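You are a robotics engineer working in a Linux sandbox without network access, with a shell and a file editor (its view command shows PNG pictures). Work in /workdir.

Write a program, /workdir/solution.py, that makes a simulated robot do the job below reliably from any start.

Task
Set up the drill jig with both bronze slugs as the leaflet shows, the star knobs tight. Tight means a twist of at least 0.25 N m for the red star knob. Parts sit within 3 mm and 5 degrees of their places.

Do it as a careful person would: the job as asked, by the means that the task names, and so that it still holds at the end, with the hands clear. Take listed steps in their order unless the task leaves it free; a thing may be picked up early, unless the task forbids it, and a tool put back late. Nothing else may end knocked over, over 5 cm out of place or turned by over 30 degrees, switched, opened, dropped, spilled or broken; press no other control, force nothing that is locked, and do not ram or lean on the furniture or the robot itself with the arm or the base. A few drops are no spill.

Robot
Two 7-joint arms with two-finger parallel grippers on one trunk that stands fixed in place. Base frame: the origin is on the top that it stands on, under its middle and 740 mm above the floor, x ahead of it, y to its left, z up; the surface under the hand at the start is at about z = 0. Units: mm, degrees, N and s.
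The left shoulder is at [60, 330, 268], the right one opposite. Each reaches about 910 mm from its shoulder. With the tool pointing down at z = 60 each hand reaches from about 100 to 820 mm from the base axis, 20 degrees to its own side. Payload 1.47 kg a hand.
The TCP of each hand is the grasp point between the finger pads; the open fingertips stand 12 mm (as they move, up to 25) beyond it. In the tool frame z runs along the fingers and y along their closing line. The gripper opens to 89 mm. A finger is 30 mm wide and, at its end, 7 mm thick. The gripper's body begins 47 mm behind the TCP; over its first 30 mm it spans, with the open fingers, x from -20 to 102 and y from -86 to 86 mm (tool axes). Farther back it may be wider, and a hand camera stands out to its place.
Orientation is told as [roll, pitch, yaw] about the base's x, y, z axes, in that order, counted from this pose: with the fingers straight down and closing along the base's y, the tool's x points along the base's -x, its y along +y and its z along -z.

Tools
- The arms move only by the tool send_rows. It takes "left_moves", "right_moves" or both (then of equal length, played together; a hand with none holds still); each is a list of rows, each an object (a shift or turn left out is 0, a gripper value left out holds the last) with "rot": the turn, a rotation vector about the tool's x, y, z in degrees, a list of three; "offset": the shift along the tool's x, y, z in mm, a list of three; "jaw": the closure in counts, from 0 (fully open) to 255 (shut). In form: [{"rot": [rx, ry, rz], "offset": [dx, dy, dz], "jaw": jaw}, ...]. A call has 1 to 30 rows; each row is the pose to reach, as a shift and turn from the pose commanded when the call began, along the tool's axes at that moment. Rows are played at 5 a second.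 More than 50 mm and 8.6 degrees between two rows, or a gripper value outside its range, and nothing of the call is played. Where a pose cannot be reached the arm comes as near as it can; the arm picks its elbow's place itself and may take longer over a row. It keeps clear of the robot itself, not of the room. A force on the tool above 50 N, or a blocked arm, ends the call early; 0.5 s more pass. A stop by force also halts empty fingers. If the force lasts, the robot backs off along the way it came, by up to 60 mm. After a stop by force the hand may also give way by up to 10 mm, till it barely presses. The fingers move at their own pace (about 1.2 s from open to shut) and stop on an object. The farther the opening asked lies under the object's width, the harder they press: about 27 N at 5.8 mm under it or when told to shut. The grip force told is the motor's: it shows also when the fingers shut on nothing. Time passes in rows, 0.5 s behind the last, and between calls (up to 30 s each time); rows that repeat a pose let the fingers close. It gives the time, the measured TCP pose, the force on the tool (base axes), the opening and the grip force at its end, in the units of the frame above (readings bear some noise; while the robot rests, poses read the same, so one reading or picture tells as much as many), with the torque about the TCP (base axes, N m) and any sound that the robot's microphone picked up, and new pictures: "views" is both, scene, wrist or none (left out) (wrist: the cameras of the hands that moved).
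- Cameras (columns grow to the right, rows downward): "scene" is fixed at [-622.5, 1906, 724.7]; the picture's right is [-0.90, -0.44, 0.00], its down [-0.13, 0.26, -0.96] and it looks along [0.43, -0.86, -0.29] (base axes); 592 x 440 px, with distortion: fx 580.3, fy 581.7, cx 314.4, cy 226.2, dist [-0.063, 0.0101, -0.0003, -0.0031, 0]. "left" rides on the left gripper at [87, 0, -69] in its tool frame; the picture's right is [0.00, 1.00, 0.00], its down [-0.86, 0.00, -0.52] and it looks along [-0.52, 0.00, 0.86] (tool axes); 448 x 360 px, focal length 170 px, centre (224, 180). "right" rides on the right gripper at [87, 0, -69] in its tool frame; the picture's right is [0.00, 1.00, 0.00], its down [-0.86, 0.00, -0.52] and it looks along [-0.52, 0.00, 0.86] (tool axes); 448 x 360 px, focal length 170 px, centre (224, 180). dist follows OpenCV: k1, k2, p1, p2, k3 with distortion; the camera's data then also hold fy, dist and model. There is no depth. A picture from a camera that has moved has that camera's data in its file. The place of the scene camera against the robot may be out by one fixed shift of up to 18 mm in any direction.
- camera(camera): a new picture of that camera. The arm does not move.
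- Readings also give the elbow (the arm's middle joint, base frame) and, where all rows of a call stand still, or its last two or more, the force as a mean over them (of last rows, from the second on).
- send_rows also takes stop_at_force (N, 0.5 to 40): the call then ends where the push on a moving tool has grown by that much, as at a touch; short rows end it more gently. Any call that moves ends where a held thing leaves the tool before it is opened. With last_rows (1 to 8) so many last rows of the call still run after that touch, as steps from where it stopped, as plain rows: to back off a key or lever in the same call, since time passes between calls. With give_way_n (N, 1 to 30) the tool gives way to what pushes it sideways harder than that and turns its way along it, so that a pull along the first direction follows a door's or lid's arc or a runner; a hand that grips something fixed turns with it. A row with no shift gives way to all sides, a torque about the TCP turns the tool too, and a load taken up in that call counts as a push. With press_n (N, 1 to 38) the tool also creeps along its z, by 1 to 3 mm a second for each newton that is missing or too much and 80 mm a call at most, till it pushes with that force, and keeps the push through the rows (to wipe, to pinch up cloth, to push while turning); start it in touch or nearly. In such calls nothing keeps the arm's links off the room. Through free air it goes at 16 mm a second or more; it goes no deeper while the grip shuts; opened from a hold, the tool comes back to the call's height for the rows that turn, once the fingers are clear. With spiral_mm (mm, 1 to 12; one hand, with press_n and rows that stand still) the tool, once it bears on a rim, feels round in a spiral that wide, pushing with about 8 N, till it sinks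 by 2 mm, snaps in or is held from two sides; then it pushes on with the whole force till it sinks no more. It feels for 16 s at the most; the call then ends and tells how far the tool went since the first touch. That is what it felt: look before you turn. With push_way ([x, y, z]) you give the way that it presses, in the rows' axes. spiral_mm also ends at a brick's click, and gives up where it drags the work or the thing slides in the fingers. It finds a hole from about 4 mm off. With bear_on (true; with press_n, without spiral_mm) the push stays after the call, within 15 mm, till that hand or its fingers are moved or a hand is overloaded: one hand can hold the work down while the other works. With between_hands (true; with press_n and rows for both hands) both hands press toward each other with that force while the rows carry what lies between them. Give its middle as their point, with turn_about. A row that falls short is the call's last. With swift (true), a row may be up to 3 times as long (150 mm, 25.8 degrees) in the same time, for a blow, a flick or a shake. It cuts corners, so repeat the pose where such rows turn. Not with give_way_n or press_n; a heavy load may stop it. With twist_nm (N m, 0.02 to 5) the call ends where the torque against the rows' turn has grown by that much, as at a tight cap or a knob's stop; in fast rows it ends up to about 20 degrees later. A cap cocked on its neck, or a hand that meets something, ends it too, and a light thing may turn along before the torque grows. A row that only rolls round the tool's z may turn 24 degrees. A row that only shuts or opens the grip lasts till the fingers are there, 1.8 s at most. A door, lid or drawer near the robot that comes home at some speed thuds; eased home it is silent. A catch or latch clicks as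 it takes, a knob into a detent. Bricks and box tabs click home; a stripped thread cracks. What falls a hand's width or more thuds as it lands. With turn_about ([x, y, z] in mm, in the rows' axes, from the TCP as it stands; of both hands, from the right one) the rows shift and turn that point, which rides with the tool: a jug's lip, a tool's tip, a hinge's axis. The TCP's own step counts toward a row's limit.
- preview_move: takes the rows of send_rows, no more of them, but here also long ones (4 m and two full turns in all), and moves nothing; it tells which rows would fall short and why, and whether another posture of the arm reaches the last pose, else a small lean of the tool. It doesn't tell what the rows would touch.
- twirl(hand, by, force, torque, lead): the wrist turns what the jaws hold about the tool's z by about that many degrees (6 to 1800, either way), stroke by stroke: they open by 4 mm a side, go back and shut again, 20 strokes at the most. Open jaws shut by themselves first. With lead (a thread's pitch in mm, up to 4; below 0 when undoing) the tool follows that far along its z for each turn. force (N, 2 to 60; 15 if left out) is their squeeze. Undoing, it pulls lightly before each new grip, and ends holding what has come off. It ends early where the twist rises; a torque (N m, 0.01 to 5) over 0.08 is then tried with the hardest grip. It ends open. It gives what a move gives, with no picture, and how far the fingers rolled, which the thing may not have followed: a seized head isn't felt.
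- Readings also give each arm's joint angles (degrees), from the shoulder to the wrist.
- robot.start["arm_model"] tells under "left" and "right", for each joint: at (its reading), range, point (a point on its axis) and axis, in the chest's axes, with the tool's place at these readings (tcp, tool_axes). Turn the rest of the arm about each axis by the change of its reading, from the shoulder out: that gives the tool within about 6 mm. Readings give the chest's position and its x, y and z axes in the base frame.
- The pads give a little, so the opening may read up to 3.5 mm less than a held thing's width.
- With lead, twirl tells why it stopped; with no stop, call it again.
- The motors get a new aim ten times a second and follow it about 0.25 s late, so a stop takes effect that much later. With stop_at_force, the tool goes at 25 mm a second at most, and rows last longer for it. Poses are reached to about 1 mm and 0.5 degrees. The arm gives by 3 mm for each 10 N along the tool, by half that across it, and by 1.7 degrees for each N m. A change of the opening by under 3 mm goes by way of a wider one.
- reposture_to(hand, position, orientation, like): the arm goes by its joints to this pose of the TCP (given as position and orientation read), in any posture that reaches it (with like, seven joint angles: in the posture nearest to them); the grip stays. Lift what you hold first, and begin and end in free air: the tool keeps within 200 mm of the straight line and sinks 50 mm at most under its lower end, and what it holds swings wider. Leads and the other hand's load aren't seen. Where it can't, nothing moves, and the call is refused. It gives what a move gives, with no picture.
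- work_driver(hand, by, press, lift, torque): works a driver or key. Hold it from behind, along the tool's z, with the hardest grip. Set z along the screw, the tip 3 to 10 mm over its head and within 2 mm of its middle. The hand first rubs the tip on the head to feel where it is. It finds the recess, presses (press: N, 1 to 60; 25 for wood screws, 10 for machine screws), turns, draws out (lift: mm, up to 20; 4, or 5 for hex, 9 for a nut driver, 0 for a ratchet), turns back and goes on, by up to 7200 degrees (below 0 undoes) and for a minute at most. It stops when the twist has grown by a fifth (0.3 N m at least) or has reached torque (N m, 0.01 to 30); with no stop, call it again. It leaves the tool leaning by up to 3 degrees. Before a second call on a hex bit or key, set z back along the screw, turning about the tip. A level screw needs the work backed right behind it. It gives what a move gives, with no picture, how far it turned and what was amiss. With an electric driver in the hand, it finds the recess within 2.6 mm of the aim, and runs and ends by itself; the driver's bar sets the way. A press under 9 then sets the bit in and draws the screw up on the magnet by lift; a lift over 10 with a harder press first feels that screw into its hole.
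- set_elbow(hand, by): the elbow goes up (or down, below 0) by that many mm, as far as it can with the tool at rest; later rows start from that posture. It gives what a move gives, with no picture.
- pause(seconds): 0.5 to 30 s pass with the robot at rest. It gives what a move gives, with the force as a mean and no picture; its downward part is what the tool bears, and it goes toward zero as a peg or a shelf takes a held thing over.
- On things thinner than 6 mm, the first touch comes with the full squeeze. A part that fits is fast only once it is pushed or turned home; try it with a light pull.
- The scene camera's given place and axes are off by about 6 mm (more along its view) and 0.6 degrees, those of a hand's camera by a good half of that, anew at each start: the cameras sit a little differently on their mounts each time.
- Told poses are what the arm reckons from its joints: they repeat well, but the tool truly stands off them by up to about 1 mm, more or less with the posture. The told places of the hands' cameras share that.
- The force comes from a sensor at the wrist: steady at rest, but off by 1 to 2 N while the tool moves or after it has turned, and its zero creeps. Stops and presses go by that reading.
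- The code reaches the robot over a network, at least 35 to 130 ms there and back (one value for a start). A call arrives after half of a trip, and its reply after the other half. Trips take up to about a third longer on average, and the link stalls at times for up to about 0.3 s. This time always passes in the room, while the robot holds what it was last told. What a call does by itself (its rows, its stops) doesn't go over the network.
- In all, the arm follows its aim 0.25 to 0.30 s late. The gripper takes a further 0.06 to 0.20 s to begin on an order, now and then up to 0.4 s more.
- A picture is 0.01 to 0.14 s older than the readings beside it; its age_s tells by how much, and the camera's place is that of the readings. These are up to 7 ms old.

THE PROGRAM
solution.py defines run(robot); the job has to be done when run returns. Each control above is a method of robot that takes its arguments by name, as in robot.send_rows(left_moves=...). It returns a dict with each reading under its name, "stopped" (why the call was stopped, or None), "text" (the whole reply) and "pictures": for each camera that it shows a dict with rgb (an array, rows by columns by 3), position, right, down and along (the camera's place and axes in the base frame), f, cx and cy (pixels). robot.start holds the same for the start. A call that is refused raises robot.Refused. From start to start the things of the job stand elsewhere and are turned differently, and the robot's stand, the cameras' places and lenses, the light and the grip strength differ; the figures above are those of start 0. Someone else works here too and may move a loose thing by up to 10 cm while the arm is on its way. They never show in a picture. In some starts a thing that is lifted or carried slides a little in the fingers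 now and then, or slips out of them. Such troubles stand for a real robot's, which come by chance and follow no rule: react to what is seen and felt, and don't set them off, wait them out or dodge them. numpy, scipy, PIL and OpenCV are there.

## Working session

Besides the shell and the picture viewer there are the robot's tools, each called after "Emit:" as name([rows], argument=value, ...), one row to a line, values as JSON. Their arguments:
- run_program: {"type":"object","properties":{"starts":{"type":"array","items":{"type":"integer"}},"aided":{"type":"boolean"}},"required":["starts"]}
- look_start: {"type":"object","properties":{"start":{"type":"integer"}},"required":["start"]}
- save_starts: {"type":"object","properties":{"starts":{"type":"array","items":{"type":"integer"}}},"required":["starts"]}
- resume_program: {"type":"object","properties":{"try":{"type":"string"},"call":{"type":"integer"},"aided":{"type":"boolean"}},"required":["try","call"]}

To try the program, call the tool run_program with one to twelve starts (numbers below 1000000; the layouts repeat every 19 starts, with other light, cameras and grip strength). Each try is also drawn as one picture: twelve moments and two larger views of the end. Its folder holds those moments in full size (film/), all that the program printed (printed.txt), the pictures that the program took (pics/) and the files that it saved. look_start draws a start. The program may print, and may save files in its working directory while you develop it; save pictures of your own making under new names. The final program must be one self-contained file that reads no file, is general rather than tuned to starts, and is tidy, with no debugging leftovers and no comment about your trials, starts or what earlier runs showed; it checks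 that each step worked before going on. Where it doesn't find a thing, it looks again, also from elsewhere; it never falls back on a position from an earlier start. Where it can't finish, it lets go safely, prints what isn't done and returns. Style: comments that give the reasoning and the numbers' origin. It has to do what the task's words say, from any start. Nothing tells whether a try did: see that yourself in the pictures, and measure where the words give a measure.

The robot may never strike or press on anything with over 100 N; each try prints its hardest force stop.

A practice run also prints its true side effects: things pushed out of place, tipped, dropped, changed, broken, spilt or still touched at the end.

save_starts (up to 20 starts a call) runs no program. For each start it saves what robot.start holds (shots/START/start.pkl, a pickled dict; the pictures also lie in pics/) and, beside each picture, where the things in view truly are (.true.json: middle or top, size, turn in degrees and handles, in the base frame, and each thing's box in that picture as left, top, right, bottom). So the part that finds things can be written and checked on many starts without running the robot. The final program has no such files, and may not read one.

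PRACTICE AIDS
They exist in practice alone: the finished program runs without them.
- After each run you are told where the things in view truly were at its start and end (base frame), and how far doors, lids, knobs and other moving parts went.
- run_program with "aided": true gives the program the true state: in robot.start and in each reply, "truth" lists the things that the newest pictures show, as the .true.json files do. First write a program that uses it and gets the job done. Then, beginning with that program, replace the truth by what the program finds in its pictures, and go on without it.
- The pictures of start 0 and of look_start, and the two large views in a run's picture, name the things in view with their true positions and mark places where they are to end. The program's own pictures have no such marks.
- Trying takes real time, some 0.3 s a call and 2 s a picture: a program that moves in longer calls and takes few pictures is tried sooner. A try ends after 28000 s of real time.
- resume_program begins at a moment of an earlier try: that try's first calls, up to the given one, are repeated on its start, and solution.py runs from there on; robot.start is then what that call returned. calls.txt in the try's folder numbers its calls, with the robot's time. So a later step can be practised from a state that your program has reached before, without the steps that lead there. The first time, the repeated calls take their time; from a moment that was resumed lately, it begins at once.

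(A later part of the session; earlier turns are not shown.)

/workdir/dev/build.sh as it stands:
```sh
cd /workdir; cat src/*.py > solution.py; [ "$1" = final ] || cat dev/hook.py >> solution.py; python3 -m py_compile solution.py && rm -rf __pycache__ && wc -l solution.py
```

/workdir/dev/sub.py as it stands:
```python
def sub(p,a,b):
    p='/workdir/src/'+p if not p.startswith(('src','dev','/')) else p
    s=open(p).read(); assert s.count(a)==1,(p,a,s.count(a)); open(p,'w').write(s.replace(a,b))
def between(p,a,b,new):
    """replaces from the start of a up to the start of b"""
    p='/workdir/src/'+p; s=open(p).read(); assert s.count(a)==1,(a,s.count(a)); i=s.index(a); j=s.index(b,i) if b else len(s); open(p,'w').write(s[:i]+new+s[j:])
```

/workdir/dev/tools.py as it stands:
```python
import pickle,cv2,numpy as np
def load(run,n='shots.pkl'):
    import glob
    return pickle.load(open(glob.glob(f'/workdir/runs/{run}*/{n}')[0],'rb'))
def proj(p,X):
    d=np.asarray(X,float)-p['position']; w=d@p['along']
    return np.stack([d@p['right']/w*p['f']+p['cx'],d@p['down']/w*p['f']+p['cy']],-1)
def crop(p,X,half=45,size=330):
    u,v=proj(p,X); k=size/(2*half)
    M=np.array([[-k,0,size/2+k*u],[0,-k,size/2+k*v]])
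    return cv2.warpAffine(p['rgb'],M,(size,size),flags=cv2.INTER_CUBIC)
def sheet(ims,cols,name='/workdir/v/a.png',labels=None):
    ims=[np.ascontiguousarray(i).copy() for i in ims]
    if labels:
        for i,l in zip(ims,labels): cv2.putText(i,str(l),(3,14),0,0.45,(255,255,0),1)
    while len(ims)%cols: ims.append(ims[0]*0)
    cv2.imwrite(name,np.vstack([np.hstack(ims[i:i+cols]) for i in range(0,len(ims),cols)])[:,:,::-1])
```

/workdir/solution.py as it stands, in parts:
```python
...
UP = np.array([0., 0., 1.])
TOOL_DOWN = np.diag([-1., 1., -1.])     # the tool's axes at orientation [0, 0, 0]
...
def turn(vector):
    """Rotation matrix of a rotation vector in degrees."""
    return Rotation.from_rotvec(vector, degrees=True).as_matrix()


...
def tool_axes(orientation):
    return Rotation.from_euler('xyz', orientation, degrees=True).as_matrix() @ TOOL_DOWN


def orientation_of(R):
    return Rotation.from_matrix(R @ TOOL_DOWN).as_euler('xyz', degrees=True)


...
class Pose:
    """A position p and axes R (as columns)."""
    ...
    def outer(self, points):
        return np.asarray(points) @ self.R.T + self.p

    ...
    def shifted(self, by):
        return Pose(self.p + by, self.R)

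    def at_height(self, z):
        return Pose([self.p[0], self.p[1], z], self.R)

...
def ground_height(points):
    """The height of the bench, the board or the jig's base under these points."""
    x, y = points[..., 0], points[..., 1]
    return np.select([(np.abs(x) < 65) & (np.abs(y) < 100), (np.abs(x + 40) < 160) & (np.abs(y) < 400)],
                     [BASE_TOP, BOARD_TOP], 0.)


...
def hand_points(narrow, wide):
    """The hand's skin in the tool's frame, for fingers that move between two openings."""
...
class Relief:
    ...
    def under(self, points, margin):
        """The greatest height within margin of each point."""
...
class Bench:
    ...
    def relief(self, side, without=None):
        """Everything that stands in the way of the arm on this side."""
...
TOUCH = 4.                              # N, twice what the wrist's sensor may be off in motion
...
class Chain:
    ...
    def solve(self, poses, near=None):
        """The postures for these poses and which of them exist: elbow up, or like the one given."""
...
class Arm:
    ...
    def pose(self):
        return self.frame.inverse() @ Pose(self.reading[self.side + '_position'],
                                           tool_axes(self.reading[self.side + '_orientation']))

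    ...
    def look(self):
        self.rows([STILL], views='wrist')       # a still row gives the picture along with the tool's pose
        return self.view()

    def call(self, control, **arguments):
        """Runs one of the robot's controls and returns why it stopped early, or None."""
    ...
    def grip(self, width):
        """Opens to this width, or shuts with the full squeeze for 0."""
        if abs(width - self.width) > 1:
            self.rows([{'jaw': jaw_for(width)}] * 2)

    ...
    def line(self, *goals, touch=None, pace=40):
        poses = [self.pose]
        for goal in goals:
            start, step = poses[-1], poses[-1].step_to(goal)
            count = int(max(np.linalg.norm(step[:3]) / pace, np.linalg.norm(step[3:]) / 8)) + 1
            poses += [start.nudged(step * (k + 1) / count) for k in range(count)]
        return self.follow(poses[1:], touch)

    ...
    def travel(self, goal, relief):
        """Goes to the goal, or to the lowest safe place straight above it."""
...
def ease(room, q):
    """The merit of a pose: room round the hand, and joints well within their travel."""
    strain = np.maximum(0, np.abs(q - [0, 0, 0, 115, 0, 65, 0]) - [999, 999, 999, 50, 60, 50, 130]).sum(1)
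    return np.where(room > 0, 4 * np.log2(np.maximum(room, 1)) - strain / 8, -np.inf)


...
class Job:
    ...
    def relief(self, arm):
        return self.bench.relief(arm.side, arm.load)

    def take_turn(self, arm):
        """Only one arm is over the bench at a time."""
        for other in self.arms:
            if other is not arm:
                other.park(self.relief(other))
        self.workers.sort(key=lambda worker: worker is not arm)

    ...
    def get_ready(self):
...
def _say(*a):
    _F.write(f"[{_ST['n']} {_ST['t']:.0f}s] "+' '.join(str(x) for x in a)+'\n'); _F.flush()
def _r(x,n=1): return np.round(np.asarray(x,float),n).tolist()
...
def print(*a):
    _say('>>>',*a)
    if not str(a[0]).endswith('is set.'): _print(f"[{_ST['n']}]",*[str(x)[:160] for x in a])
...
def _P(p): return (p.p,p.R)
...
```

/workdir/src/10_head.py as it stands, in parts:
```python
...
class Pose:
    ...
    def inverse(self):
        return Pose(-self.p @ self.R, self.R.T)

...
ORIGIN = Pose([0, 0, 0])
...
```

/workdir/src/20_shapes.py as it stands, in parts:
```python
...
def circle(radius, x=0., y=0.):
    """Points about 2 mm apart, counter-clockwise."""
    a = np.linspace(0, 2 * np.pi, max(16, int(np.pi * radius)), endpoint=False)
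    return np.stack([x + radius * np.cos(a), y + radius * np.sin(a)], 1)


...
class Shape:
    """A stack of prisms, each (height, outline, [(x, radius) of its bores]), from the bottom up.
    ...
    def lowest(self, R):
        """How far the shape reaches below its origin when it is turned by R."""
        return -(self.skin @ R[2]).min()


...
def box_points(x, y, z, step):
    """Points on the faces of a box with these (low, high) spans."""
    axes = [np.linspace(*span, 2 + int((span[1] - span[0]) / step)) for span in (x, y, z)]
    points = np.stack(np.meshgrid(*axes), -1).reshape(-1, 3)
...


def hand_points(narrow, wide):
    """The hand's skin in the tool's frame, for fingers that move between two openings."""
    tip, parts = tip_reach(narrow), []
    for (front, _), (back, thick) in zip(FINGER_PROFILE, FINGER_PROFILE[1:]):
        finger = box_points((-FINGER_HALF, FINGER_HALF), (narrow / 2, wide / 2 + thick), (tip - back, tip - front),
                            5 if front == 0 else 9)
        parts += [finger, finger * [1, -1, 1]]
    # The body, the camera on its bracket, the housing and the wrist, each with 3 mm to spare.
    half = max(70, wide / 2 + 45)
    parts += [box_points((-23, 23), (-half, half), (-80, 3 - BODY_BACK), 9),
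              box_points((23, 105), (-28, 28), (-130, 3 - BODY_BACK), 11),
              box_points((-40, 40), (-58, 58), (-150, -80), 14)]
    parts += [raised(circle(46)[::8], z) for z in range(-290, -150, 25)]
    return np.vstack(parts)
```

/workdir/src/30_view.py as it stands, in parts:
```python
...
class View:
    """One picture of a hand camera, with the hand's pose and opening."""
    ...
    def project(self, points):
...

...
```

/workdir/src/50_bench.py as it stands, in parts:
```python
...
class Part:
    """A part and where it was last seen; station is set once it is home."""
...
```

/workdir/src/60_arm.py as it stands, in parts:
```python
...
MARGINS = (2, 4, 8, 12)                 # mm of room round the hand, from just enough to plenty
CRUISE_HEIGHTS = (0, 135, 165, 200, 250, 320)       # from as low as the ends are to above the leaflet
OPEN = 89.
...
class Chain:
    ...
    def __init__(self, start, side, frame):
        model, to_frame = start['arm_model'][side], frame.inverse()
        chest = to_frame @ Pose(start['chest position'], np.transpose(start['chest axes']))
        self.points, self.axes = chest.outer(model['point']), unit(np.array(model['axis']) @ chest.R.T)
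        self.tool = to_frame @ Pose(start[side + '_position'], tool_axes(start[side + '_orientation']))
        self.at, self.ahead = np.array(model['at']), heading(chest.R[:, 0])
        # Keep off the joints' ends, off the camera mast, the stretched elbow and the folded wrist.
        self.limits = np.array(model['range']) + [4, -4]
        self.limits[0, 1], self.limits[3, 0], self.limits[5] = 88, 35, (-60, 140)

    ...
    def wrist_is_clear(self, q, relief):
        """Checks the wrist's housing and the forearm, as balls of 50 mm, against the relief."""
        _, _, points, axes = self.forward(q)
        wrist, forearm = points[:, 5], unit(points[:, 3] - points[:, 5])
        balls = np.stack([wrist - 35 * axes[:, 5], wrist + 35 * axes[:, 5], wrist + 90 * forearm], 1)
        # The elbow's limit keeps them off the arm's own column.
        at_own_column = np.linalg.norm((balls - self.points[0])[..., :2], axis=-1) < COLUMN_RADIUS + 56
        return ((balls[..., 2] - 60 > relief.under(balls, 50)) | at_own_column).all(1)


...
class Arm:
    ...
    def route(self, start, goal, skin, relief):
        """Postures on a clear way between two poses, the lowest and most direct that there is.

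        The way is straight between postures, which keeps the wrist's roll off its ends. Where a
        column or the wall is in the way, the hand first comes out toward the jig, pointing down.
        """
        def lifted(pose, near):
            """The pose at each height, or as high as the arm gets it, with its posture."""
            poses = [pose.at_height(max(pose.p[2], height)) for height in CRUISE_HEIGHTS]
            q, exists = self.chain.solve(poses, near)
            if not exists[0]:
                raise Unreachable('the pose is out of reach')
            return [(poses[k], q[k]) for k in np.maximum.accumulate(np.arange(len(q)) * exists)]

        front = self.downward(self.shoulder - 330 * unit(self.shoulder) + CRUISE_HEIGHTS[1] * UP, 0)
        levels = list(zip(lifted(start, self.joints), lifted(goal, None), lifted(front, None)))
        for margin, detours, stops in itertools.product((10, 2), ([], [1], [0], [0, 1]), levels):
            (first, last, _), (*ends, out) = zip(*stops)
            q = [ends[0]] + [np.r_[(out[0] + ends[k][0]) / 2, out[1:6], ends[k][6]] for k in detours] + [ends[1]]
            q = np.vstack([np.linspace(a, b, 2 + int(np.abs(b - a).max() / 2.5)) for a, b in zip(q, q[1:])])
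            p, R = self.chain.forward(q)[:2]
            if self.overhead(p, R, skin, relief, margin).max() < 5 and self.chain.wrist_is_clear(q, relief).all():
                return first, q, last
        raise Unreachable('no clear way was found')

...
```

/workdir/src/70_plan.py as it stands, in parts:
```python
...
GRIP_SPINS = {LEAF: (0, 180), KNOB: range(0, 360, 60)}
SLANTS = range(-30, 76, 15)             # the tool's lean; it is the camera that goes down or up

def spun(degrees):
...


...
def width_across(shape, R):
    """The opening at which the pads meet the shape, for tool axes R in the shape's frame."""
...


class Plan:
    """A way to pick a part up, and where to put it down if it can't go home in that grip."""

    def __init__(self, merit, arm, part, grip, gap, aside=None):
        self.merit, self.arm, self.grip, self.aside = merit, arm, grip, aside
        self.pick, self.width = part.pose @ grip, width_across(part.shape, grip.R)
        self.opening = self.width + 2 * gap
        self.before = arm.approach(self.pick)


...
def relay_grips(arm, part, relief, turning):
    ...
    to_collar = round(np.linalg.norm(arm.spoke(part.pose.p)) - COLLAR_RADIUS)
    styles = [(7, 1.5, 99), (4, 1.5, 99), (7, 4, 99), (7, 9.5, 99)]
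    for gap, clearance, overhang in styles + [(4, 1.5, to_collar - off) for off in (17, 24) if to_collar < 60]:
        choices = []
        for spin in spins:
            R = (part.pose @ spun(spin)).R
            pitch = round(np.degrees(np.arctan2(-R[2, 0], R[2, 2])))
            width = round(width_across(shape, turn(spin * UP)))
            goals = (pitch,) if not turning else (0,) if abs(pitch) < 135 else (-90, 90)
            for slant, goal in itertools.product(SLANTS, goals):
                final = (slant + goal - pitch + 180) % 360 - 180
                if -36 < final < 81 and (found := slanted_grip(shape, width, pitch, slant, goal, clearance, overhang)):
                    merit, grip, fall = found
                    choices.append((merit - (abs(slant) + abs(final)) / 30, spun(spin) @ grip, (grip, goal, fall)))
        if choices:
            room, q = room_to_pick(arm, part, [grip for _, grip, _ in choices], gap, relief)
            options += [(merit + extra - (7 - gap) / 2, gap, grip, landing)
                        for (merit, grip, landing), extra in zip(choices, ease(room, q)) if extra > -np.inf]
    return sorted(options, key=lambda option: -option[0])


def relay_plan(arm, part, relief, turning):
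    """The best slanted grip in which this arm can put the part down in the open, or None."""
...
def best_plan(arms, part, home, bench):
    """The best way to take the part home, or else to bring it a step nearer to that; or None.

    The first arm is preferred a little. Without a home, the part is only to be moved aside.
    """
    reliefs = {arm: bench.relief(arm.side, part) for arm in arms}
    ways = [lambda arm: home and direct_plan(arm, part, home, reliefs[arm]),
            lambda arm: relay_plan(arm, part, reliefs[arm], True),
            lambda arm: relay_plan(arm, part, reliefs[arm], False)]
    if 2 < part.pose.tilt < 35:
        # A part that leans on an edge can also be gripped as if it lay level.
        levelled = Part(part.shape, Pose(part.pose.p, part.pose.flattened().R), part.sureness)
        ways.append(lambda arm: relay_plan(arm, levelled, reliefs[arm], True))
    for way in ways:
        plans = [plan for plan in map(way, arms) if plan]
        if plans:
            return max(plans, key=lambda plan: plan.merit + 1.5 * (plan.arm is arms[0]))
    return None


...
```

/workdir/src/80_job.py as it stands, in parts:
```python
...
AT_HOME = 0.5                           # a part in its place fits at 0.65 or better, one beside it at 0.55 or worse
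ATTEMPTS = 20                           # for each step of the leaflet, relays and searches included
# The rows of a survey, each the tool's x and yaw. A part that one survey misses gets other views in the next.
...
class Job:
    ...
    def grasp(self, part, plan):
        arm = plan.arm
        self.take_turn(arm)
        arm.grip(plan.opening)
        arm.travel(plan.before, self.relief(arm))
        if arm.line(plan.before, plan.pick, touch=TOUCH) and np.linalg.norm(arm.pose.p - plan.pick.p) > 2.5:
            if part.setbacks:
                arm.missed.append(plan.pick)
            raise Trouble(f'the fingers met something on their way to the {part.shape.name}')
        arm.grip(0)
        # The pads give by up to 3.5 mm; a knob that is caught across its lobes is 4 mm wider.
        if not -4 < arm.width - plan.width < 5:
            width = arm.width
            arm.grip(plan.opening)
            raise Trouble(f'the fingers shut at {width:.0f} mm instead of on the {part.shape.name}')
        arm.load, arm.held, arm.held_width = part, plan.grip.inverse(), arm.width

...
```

Emit:
run_program(starts=[58], aided=true)

```text
start 58: the program ran to its end; ended at 76 s after 39 calls; force stops 0; side effects: none; picture: runs/017_start58/film.png
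truly, at the start (base frame, mm): white seat ring middle [453.0, 214.0, 19.0], turned -143.0 degrees; bronze slug middle [252.0, 128.0, 26.0], turned -143.0 degrees; rest pillar middle [114.0, 35.0, 31.0], turned -116.0 degrees; blue jig leaf middle [301.0, 362.0, 14.0], turned -110.0 degrees; black drill guide middle [382.0, 296.0, 19.0], turned -136.0 degrees; thick washer middle [255.0, 205.0, 18.0], turned -90.0 degrees; white seat ring middle [190.0, -143.0, 15.0], turned 127.0 degrees; bronze slug middle [373.0, 197.0, 26.0], turned 174.0 degrees; rest pillar middle [437.0, -303.0, 39.0], turned 61.0 degrees; blue jig leaf middle [356.0, -139.0, 14.0], turned -149.0 degrees; black drill guide middle [213.0, 4.0, 19.0], turned 172.0 degrees; thick washer middle [255.0, -145.0, 18.0], turned -90.0 degrees; red star knob middle [164.0, 150.0, 12.0], turned 75.0 degrees; red star knob middle [84.0, -172.0, 12.0], turned 20.0 degrees; jig base middle [410.0, 30.0, 51.0], turned -90.0 degrees; jig kit board middle [370.0, 30.0, 10.0], turned -90.0 degrees
truly, at the end (base frame, mm): white seat ring middle [453.0, 214.0, 19.0], turned -143.0 degrees; bronze slug middle [252.0, 128.0, 26.0], turned -143.0 degrees; rest pillar middle [88.0, 20.0, 9.0], turned -60.0 degrees; blue jig leaf middle [301.0, 362.0, 14.0], turned -110.0 degrees; black drill guide middle [382.0, 296.0, 19.0], turned -136.0 degrees; thick washer middle [255.0, 205.0, 18.0], turned -90.0 degrees; white seat ring middle [188.0, -151.0, 11.0], turned 129.0 degrees; bronze slug middle [373.0, 197.0, 26.0], turned 174.0 degrees; rest pillar middle [437.0, -303.0, 39.0], turned 61.0 degrees; blue jig leaf middle [356.0, -139.0, 14.0], turned -149.0 degrees; black drill guide middle [213.0, 4.0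, 19.0], turned 172.0 degrees; thick washer middle [255.0, -145.0, 18.0], turned -90.0 degrees; red star knob middle [164.0, 150.0, 12.0], turned 75.0 degrees; red star knob middle [84.0, -172.0, 12.0], turned 20.0 degrees; jig kit board middle [370.0, 30.0, 10.0], turned -90.0 degrees; jig base middle [410.0, 30.0, 51.0], turned -90.0 degrees
```

```bash
cd /workdir; cat runs/017_start58/dev.txt | cut -c1-200; ls runs/017_start58/pics
```

```text
[16 29s] slant 55 touch True z 26.9 [162.7, 93.3, 26.7] F [0.2, -1.6, 6.6] contact in tool [-14.7, 5.6, 25.6]
[17 31s] none 60
[17 31s] none 65
[17 31s] none 70
[17 31s] none 75
[17 31s] none 80
[17 31s] none 90
[23 48s] slant -30 touch True z 29.2 [112.7, -26.3, 29.1] F [-1.2, -3.4, 10.3] contact in tool [17.1, 5.7, 23.7]
[30 61s] slant -35 touch True z 29.4 [113.8, -26.8, 29.2] F [-1.0, -2.1, 8.7] contact in tool [13.5, 0.4, 26.2]
[38 74s] slant -40 touch True z 30.6 [112.6, -26.0, 28.9] F [-1.5, -0.1, 3.7] contact in tool [109.5, -11.3, -51.9]
[39 76s] end 86s real {'reposture_to': 26, 'send_rows': 48, 'pause': 10, 'camera': 1}
000_left.json
000_left.png
000_right.json
000_right.png
000_scene.json
000_scene.png
039_scene.json
039_scene.png
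```

```bash
cd /workdir; bash dev/build.sh; cat >> solution.py <<'E'

def _run(robot):
    job=Job(robot); job.get_ready(); arm=job.workers[0]; job.take_turn(arm); arm.grip(30); rel=job.relief(arm); S=hand_points(30,30)
    for slant in (60,65,70,75,80,90):
        poses=[Pose([x,y,130],turn(yaw*UP)@turn([0,slant,0])@TOOL_DOWN) for yaw in range(0,360,20) for x in range(-330,100,40) for y in range(-380,381,40)]
        ok=[]
        for p in poses:
            P=p.outer(S[(S[:,0]<0)&(S[:,2]>-200)][::5]); h=rel.under(P,8)
            if h.max()==ground_height(P).min(): ok.append(p)
        room,q=arm.room(ok,S,rel); room2,_=arm.room([p.at_height(60) for p in ok],S,rel); e=np.where(room2>0,ease(room,q),-np.inf)
        if e.max()==-np.inf: _say('none',slant,len(ok)); continue
        found=ok[e.argmax()]; g=ground_height(found.p)
        try:
            arm.travel(found,rel); arm.line(found.at_height(75),touch=TOUCH); t=arm.line(found.at_height(5),touch=TOUCH,pace=2.5); z=arm.pose.p[2]-g
            arm.call('pause',seconds=0.5); F=lambda k:np.array(arm.reading[arm.side+k]); f0,t0=F('_force'),F('_torque')
            arm.line(arm.pose.shifted(-3*UP)); arm.call('pause',seconds=0.5); f,tq=F('_force')-f0,F('_torque')-t0
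            T=(arm.frame@arm.pose); lever=np.cross(f,tq)/(f@f)*1000; lever=lever-f*(lever[2]+T.p[2]-g)/f[2]
            _say('slant',slant,'touch',t,'z',z,_r(T.p),'F',_r(f),'contact in tool',_r(lever@T.R))
            if slant in (75,): robot.camera(camera='scene')
            arm.line(found)
        except Trouble as e: _say(slant,e)
E
```

```text
1909 solution.py
```

Emit:
run_program(starts=[58], aided=true)

```text
start 58: the program ran to its end; ended at 143 s after 76 calls; force stops 0; side effects: none; picture: runs/018_start58/film.png
truly, at the start (base frame, mm): white seat ring middle [453.0, 214.0, 19.0], turned -143.0 degrees; bronze slug middle [252.0, 128.0, 26.0], turned -143.0 degrees; rest pillar middle [114.0, 35.0, 31.0], turned -116.0 degrees; blue jig leaf middle [301.0, 362.0, 14.0], turned -110.0 degrees; black drill guide middle [382.0, 296.0, 19.0], turned -136.0 degrees; thick washer middle [255.0, 205.0, 18.0], turned -90.0 degrees; white seat ring middle [190.0, -143.0, 15.0], turned 127.0 degrees; bronze slug middle [373.0, 197.0, 26.0], turned 174.0 degrees; rest pillar middle [437.0, -303.0, 39.0], turned 61.0 degrees; blue jig leaf middle [356.0, -139.0, 14.0], turned -149.0 degrees; black drill guide middle [213.0, 4.0, 19.0], turned 172.0 degrees; thick washer middle [255.0, -145.0, 18.0], turned -90.0 degrees; red star knob middle [164.0, 150.0, 12.0], turned 75.0 degrees; red star knob middle [84.0, -172.0, 12.0], turned 20.0 degrees; jig base middle [410.0, 30.0, 51.0], turned -90.0 degrees; jig kit board middle [370.0, 30.0, 10.0], turned -90.0 degrees
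truly, at the end (base frame, mm): white seat ring middle [453.0, 214.0, 19.0], turned -143.0 degrees; bronze slug middle [252.0, 128.0, 26.0], turned -143.0 degrees; rest pillar middle [114.0, 35.0, 31.0], turned -116.0 degrees; blue jig leaf middle [301.0, 362.0, 14.0], turned -110.0 degrees; black drill guide middle [382.0, 296.0, 19.0], turned -136.0 degrees; thick washer middle [255.0, 205.0, 18.0], turned -90.0 degrees; white seat ring middle [190.0, -143.0, 15.0], turned 127.0 degrees; bronze slug middle [373.0, 197.0, 26.0], turned 174.0 degrees; rest pillar middle [437.0, -303.0, 39.0], turned 61.0 degrees; blue jig leaf middle [356.0, -139.0, 14.0], turned -149.0 degrees; black drill guide middle [213.0, 4.0, 19.0], turned 172.0 degrees; thick washer middle [255.0, -145.0, 18.0], turned -90.0 degrees; red star knob middle [164.0, 150.0, 12.0], turned 75.0 degrees; red star knob middle [84.0, -172.0, 12.0], turned 20.0 degrees; label feeder middle [301.0, -470.0, 38.0], turned -90.0 degrees; address label middle [264.0, -470.0, 75.0], turned -90.0 degrees
truly, parts that move: brown mailer front wall turns from 90 (shut) to 0 (open) degrees: 0 at the start, 0 to 0 on the way, 0 at the end; brown mailer left front ear turns from 90 (shut) to 0 (open) degrees: -0 at the start, -0 to -0 on the way, -0 at the end; brown mailer left back ear turns from 90 (shut) to 0 (open) degrees: 0 at the start, 0 to 0 on the way, 0 at the end
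```

```bash
cd /workdir; grep -v " find " runs/018_start58/dev.txt | cut -c1-200; ls runs/018_start58/pics | tail -3
```

```text
[14 24s] calibrate [-2.1, -3.6, 0.0] [-2.3, 1.1, -3.4, 0.1, -0.1, -0.0] 0.77
[54 91s] calibrate [-2.5, -3.7, 0.0] [-0.7, 1.0, 3.2, -0.1, -0.1, -0.0] 0.72
[75 126s] ready 166s real
[76 143s] none 60 9
[76 143s] none 65 9
[76 143s] none 70 9
[76 143s] none 75 9
[76 143s] none 80 9
[76 143s] none 90 8
[76 143s] end 182s real {'reposture_to': 102, 'send_rowsV': 44, 'send_rows': 17}
092_right.png
095_right.json
095_right.png
```

```bash
cd /workdir; bash dev/build.sh; cat >> solution.py <<'E'

def _run(robot):
    job=Job(robot); L,R=job.arms; R.grip(30); out=[]
    def go(arm,pose):
        q,ok=arm.chain.solve([pose]); _say(ok,q.round())
        arm.call('reposture_to',hand=arm.side,position=pose.p.tolist(),orientation=orientation_of(pose.R).tolist(),like=q[0].tolist())
    # right hand pointing down, closing along y; the left camera looks along -y from the side
    go(R,Pose([380,-130,200],turn(180*UP)@TOOL_DOWN))
    for slant,z in ((75,230),(100,200)):
        try:
            go(L,Pose([380,70,z],turn(90*UP)@turn([0,slant,0])@TOOL_DOWN))
        except Trouble as e: _say(e); continue
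        L.look(); out.append((L.reading['pictures']['left'],_P(L.pose),_P(L.eye),_P(Pose(L.reading['right_position'],tool_axes(L.reading['right_orientation'])))))
    _pk.dump(out,open('side.pkl','wb'))
E
python3 - <<'E'
exec(open('/workdir/dev/lib.py').read())
R=turn(90*UP)@turn([0,75,0])@TOOL_DOWN; print(R)
E
```

```text
1909 solution.py
[[-0.   -1.   -0.  ]
 [-0.26  0.   -0.97]
 [ 0.97  0.   -0.26]]
```

Emit:
run_program(starts=[0], aided=true)

```text
start 0: the program ran to its end; ended at 12 s after 6 calls; force stops 0; side effects: none; picture: runs/019_start0/film.png
truly, at the start (base frame, mm): white seat ring middle [470.0, 205.0, 19.0], turned -90.0 degrees; bronze slug middle [260.0, 373.0, 26.0], turned 111.0 degrees; rest pillar middle [160.0, -67.0, 31.0], turned -48.0 degrees; blue jig leaf middle [263.0, 108.0, 14.0], turned 55.0 degrees; black drill guide middle [156.0, 346.0, 11.0], turned -37.0 degrees; thick washer middle [255.0, 205.0, 18.0], turned -90.0 degrees; white seat ring middle [280.0, -1.0, 19.0], turned -134.0 degrees; bronze slug middle [254.0, -302.0, 26.0], turned -147.0 degrees; blue jig leaf middle [478.0, -283.0, 14.0], turned -108.0 degrees; thick washer middle [255.0, -145.0, 18.0], turned -90.0 degrees; red star knob middle [333.0, 358.0, 20.0], turned -7.0 degrees; red star knob middle [466.0, -160.0, 20.0], turned -155.0 degrees; jig base middle [410.0, 30.0, 51.0], turned -90.0 degrees; jig kit board middle [370.0, 30.0, 10.0], turned -90.0 degrees; drill jig leaflet middle [638.0, 30.0, 133.0], turned -90.0 degrees
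truly, at the end (base frame, mm): white seat ring middle [470.0, 205.0, 19.0], turned -90.0 degrees; bronze slug middle [260.0, 373.0, 26.0], turned 111.0 degrees; rest pillar middle [160.0, -67.0, 31.0], turned -48.0 degrees; blue jig leaf middle [263.0, 108.0, 14.0], turned 55.0 degrees; black drill guide middle [156.0, 346.0, 11.0], turned -37.0 degrees; thick washer middle [255.0, 205.0, 18.0], turned -90.0 degrees; white seat ring middle [280.0, -1.0, 19.0], turned -134.0 degrees; bronze slug middle [254.0, -302.0, 26.0], turned -147.0 degrees; rest pillar middle [157.0, 141.0, 31.0], turned -178.0 degrees; blue jig leaf middle [478.0, -283.0, 14.0], turned -108.0 degrees; black drill guide middle [163.0, -47.0, 11.0], turned 74.0 degrees; thick washer middle [255.0, -145.0, 18.0], turned -90.0 degrees; red star knob middle [333.0, 358.0, 20.0], turned -7.0 degrees; red star knob middle [466.0, -160.0, 20.0], turned -155.0 degrees; jig base middle [410.0, 30.0, 51.0], turned -90.0 degrees; jig kit board middle [370.0, 30.0, 10.0], turned -90.0 degrees
```

```bash
cd /workdir; cat runs/019_start0/dev.txt | cut -c1-200; cat > dev/t_x.py <<'E'
exec(open('/workdir/dev/lib.py').read())
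ims=[]
for pic,hand,eye,other in pickle.load(open('/workdir/runs/019_start0/side.pkl','rb')):
    v=View(pic,Pose(*hand),89,Pose(*eye),ORIGIN); o=Pose(*other); S=hand_points(30,30)
    im=cv2.resize(pic['rgb'],None,fx=3,fy=3,interpolation=cv2.INTER_CUBIC)
    for x in range(-100,121,20):
        for z in range(-300,41,20):
            u=v.project(o.outer([x,0,z]))*3+1; cv2.circle(im,(int(u[0]),int(u[1])),2,(255,0,0) if x==0 or z%100==0 else (0,255,0),-1)
    ims.append(im[:800,372:972])
cv2.imwrite('/tmp/a.png',np.hstack(ims)[:,:,::-1])
E
python3 dev/t_x.py
```

```text
[1 2s] [ True] [[ 32. -16.   0. 138.   0.  58.  32.]]
[2 6s] [ True] [[   8.  -11.    0.  152.   86.   74. -139.]]
[4 10s] [ True] [[   1.   16.    0.  148.   94.   99. -164.]]
[6 12s] end 14s real {'send_rows': 2, 'reposture_to': 8, 'send_rowsV': 4}
```

View /tmp/a.png

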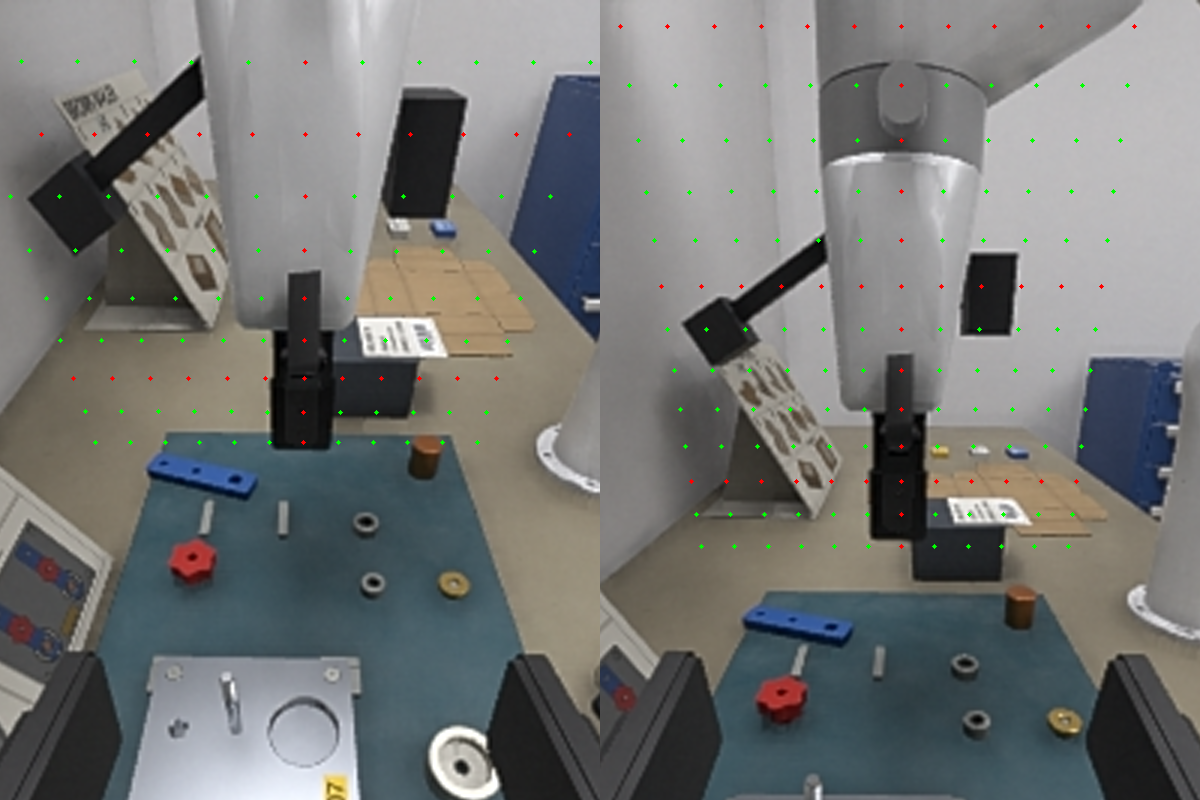

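```bash
cd /workdir; python3 - <<'E'
exec(open('/workdir/dev/sub.py').read())
sub('20_shapes.py',"""    # The body, the camera on its bracket, the housing and the wrist, each with 3 mm to spare.
""","""    # The body, the camera on its bracket, the box opposite it, the housing and the wrist, with 3 mm to spare.
""")
sub('20_shapes.py',"""              box_points((-40, 40), (-58, 58), (-150, -80), 14)]""","""              box_points((-57, -30), (-26, 26), (-118, -76), 12),
              box_points((-40, 40), (-58, 58), (-150, -80), 14)]""")
sub('70_plan.py',"SLANTS = range(-30, 76, 15)             # the tool's lean; it is the camera that goes down or up",
"""# The tool's lean. Below -35 degrees the camera meets the ground before the fingers, above 67 the box opposite it.
SLANTS = (-30, -23, -15, 0, 15, 30, 45, 60, 67)""")
sub('70_plan.py',"if -36 < final < 81 and","if -36 < final < 69 and")
sub('60_arm.py',"""        # Keep off the joints' ends, off the camera mast, the stretched elbow and the folded wrist.""","""        # Keep off the joints' ends, off the stretched elbow and off the folded wrist.""")
sub('60_arm.py',"self.limits[0, 1], self.limits[3, 0], self.limits[5] = 88, 35, (-60, 140)","self.limits[3, 0], self.limits[5] = 35, (-60, 140)")
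sub('60_arm.py',"""        balls = np.stack([wrist - 35 * axes[:, 5], wrist + 35 * axes[:, 5], wrist + 90 * forearm], 1)
""","""        balls = np.stack([wrist - 35 * axes[:, 5], wrist + 35 * axes[:, 5]]
                         + [wrist + up * forearm for up in (90, 180, 270, 350)], 1)
""")
sub('60_arm.py',"CRUISE_HEIGHTS = (0, 135, 165, 200, 250, 320)       #","CRUISE_HEIGHTS = (0, 120, 140, 165, 200, 250, 320)      #")
sub('60_arm.py',"CRUISE_HEIGHTS[1] * UP","CRUISE_HEIGHTS[2] * UP")
# lump
sub('70_plan.py',"""        self.merit, self.arm, self.grip, self.aside = merit, arm, grip, aside
        self.pick, self.width = part.pose @ grip, width_across(part.shape, grip.R)
""","""        self.merit, self.arm, self.aside = merit, arm, aside
        self.pick, self.width = part.pose @ grip, width_across(part.shape, grip.R)
        self.narrowest = narrowest(part.shape)
""")
sub('70_plan.py',"""class Plan:""",'''def narrowest(shape):
    return min(width_across(shape, turn(spin * UP)) for spin in range(0, 180, 5))


def as_lump(part):
    """The part as an upright prism round its outline from above, to be pinched at half height."""
    points = part.shape.skin @ part.pose.R.T
    corners = cv2.convexHull(np.float32(points[:, :2]))[:, 0]
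    sides = zip(corners, np.roll(corners, -1, 0))
    outline = np.vstack([np.linspace(a, b, 1 + int(np.linalg.norm(b - a) / 2), endpoint=False) for a, b in sides])
    height = max(2 * part.shape.lowest(part.pose.R), 6.2)
    rest = (height - 6) / 2, 0.98 * outline, []
    return Part(Shape(part.shape.name, None, [rest, (6, outline, []), rest]), Pose(part.pose.p), 1)


class Plan:''')
sub('70_plan.py',"""            goals = (pitch,) if not turning""","""            if width + 2 * gap > OPEN:
                continue
            goals = (pitch,) if not turning""")
sub('70_plan.py',"""                    choices.append((merit - (abs(slant) + abs(final)) / 30, spun(spin) @ grip, (grip, goal, fall)))
""","""                    merit -= (abs(slant) + abs(final)) / 30 + width / 3
                    choices.append((merit, spun(spin) @ grip, (grip, goal, fall)))
""")
between('70_plan.py',"    if 2 < part.pose.tilt < 35:","    for way in ways:","")
sub('70_plan.py',"""            lambda arm: relay_plan(arm, part, reliefs[arm], False)]
""","""            lambda arm: relay_plan(arm, part, reliefs[arm], False),
            lambda arm: relay_plan(arm, as_lump(part), reliefs[arm], False)]
""")
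sub('80_job.py',"if not -4 < arm.width - plan.width < 5:","if not plan.narrowest - 4 < arm.width < plan.width + 5:")
sub('80_job.py',"part, plan.grip.inverse(), arm.width","part, plan.pick.inverse() @ part.pose, arm.width")
sub('80_job.py',"ATTEMPTS = 20 ","ATTEMPTS = 30 ")
E
grep -n "def room_to_pick" -A8 src/70_plan.py; grep -n "SURVEYED" src/*.py; cat src/40_find.py
```

```text
52:def room_to_pick(arm, part, grips, gap, relief):
53-    width = width_across(part.shape, grips[0].R)
54-    picks = [part.pose @ grip for grip in grips]
55-    room, q = arm.room(picks + [arm.approach(pick) for pick in picks], hand_points(width, width + 2 * gap), relief)
56-    return np.minimum(*np.split(room, 2)), q[:len(picks)]
57-
58-
59-def ease(room, q):
60-    """The merit of a pose: room round the hand, and joints well within their travel."""
src/50_bench.py:5:SURVEYED = np.array([(-400., -415.), (230., 415.)])     # the kit board and the bench round it
src/80_job.py:96:            self.enter(find_parts(shape, views, *SURVEYED, self.bench), 0.25)
src/80_job.py:116:        if not self.enter(find_parts(shape, views, *SURVEYED, self.bench, hints), 0.18):


# ---------------------------------------------------------------------------- finding parts

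CELL = 2.5                              # mm, the grid that is searched


def tipped(tilt, step, headings=360):
    return [turn(h * UP) @ turn([tilt, 0, 0]) for h in range(0, headings, step)]


# The ways in which each part can come to rest. A knob that tips lies on its hub and two lobes,
# and a guide on its head alone or on its head and its shank.
RESTS = {PILLAR: [tipped(0, 360), tipped(90, 15)],
         RING: [tipped(0, 360), tipped(180, 360), tipped(90, 20)],
         SLUG: [tipped(0, 360), tipped(90, 20, 180)],
         LEAF: [tipped(0, 10), tipped(90, 10)],
         GUIDE: [tipped(0, 360), tipped(180, 360), tipped(90, 24), tipped(69, 24)],
         WASHER: [tipped(0, 360)],
         KNOB: [tipped(0, 20, 60), tipped(180, 20, 60), tipped(57, 24)]}


def widest_level(shape, R):
    """How far above its origin a shape that is turned by R shows its widest, topmost section."""
    if abs(R[2, 2]) < 0.9:
        return 0.
    return (shape.widest[:, None] * UP @ R[2]).max() - 0.5


def section_filter(shape, R):
    """Answers 1 to the shape's widest section, and less where its colour goes on round it."""
    cells = int((shape.reach + 12) / CELL)
    axis = CELL * np.arange(-cells, cells + 1)
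    inside = ndimage.binary_fill_holes(shape.contains(raster(axis, axis, widest_level(shape, R)) @ R))
    gap = ndimage.distance_transform_edt(~inside) * CELL
    around = (gap > 3) & (gap < 10)
    return np.float32(inside / inside.sum() - 0.6 * around / around.sum())


def colour_map(views, material, points):
    """How surely the views agree that this material fills these points; near views count most."""
    total, weights = 0., 0.
    for view in views:
        distance = np.linalg.norm(points - view.camera.p, axis=-1)
        weight = view.shows(points) * np.clip((480 - distance) / 280, 0, 1) ** 2
        total, weights = total + weight * sample(view.colours[material], view.project(points)), weights + weight
    return np.float32(total / np.maximum(weights, 0.15))


def guesses(shape, views, cells, hints):
    """At each hint and each patch of the shape's colour: how well that suits, and the likely poses."""
    answers = []
    for rest in RESTS[shape]:
        height = shape.lowest(rest[0]) + widest_level(shape, rest[0])
        colour = colour_map(views, shape.material, cells + height * UP)
        answers += [cv2.filter2D(colour, -1, section_filter(shape, R), borderType=cv2.BORDER_CONSTANT) for R in rest]
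    best, turns = np.max(answers, 0), sum(RESTS[shape], [])
    peaks = (best > 0.22) & (best == ndimage.maximum_filter(best, 1 + 2 * int(0.7 * shape.radius / CELL)))
    if shape.material == 'pale':
        peaks &= (np.abs(cells[..., :2]) > [75, 110]).any(-1)       # the jig's base is pale all over
    spots = [np.unravel_index(np.linalg.norm(cells[..., :2] - hint[:2], axis=-1).argmin(), best.shape) for hint in hints]
    for i, j in spots + sorted(map(tuple, np.argwhere(peaks)), key=lambda peak: -best[peak]):
        near = np.array([answer[max(i - 2, 0):i + 3, max(j - 2, 0):j + 3].max() for answer in answers])
        yield cells[i, j], max(near.max(), 0.3), [Pose(cells[i, j] + shape.lowest(R) * UP, R)
                                                  for R, suits in zip(turns, near) if suits >= near.max() - 0.3]


def nearest_views(views, point, count):
    views = [view for view in views if view.shows(point[None], 12)[0] and view.camera.inner(point)[2] > 30]
    return sorted(views, key=lambda view: np.linalg.norm(view.camera.p - point))[:count]


def level_fits(shape, poses, views):
    """Fits of the shape on level ground, from the poses that meet most edges within 13 mm."""
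    shifts = raster(*[np.arange(-13, 13.1, 1.3)] * 2, 0).reshape(-1, 3)
    slid = sorted((slide_onto_edges(shape, pose, views, shifts) for pose in poses), key=lambda each: -each[1])
    return [fit_pose(shape, pose, views, [3, 3, 0.4, 0.3, 0.3, 20], (3, 2, 1.5)) for pose, _ in slid[:4]]


def leaning_fit(level_fit, views):
    """Lets the part lean on an edge or a holder, if that explains clearly more."""
    shape, best = level_fit.shape, level_fit
    leans = [np.zeros(3)] + [13 * level(h) for h in range(0, 360, 90) if level_fit.support < 0.8]
    for lean, spin in itertools.product(leans, (0, 180) if shape is LEAF else (0,)):
        start = Pose(level_fit.pose.p + 3 * UP, turn(lean) @ turn(spin * UP) @ level_fit.pose.R)
        fit = fit_pose(shape, start, views, [5, 5, 3, 8, 8, 20], (5, 3, 2, 1.5, 1.5))
        if clearly_better(fit, level_fit) and fit.explained > best.explained:
            best = fit
    return best


def has_lookalike(shape, pose):
    """Whether the kit itself has something here that could pass for this part."""
    x, y, _ = pose.p
    return {PILLAR: pose.tilt > 45 and abs(x + 181) < 12 and abs(y) < 70,           # the board's label
            GUIDE: np.linalg.norm(NESTS[:, :2] - (x, y), axis=1).min() < 6,
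            WASHER: abs(x - LABEL_X) < 12 and abs(y) < 28}.get(shape, False)


def find_parts(shape, views, low, high, bench, hints=()):
    """The loose parts of this shape between two corners, the surest first; hints are always tried."""
    cells = raster(np.arange(low[0], high[0], CELL), np.arange(low[1], high[1], CELL), 0)
    cells[..., 2] = bench.ground(cells)
    for peg in PEGS if shape is WASHER else ():
        cells[np.linalg.norm(cells[..., :2] - peg[:2], axis=-1) < 18, 2] = peg[2]
    if not views:
        return []
    found = []
    free = (guess for guess in guesses(shape, views, cells, hints) if not bench.taken(guess[0]))
    for _, colour, poses in itertools.islice(free, len(hints) + 12):
        near = nearest_views(views, poses[0].p, 4)
        if not near:
            continue
        fits = sorted(level_fits(shape, poses, near), key=lambda fit: -fit.explained)
        if len(near) > 1 and fits[0].support > 0.3:
            fits += [leaning_fit(fit, near) for fit in fits[:2] if fit.explained >= 0.6 * fits[0].explained]
        fit = max(fits, key=lambda each: each.explained)
        fit.colour = colour
        fit.sureness = fit.support * np.sqrt(colour) * (0.65 if has_lookalike(shape, fit.pose) else 1)
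        if not bench.taken(fit.pose.p):
            found.append(fit)
    found.sort(key=lambda fit: -fit.sureness)
    return [fit for i, fit in enumerate(found)
            if all(np.linalg.norm(fit.pose.p - other.pose.p) > min(shape.radius + 6, 25) for other in found[:i])]
```

```bash
cd /workdir; ls; wc -l src/*.py; cat dev/build.sh
```

```text
dev
pics
runs
shots
solution.py
src
start0
v
  105 src/10_head.py
  200 src/20_shapes.py
  292 src/30_view.py
  124 src/40_find.py
   71 src/45_check.py
  139 src/50_bench.py
  312 src/60_arm.py
  246 src/70_plan.py
  373 src/80_job.py
 1862 total
cd /workdir; cat src/*.py > solution.py; [ "$1" = final ] || cat dev/hook.py >> solution.py; python3 -m py_compile solution.py && rm -rf __pycache__ && wc -l solution.py
```

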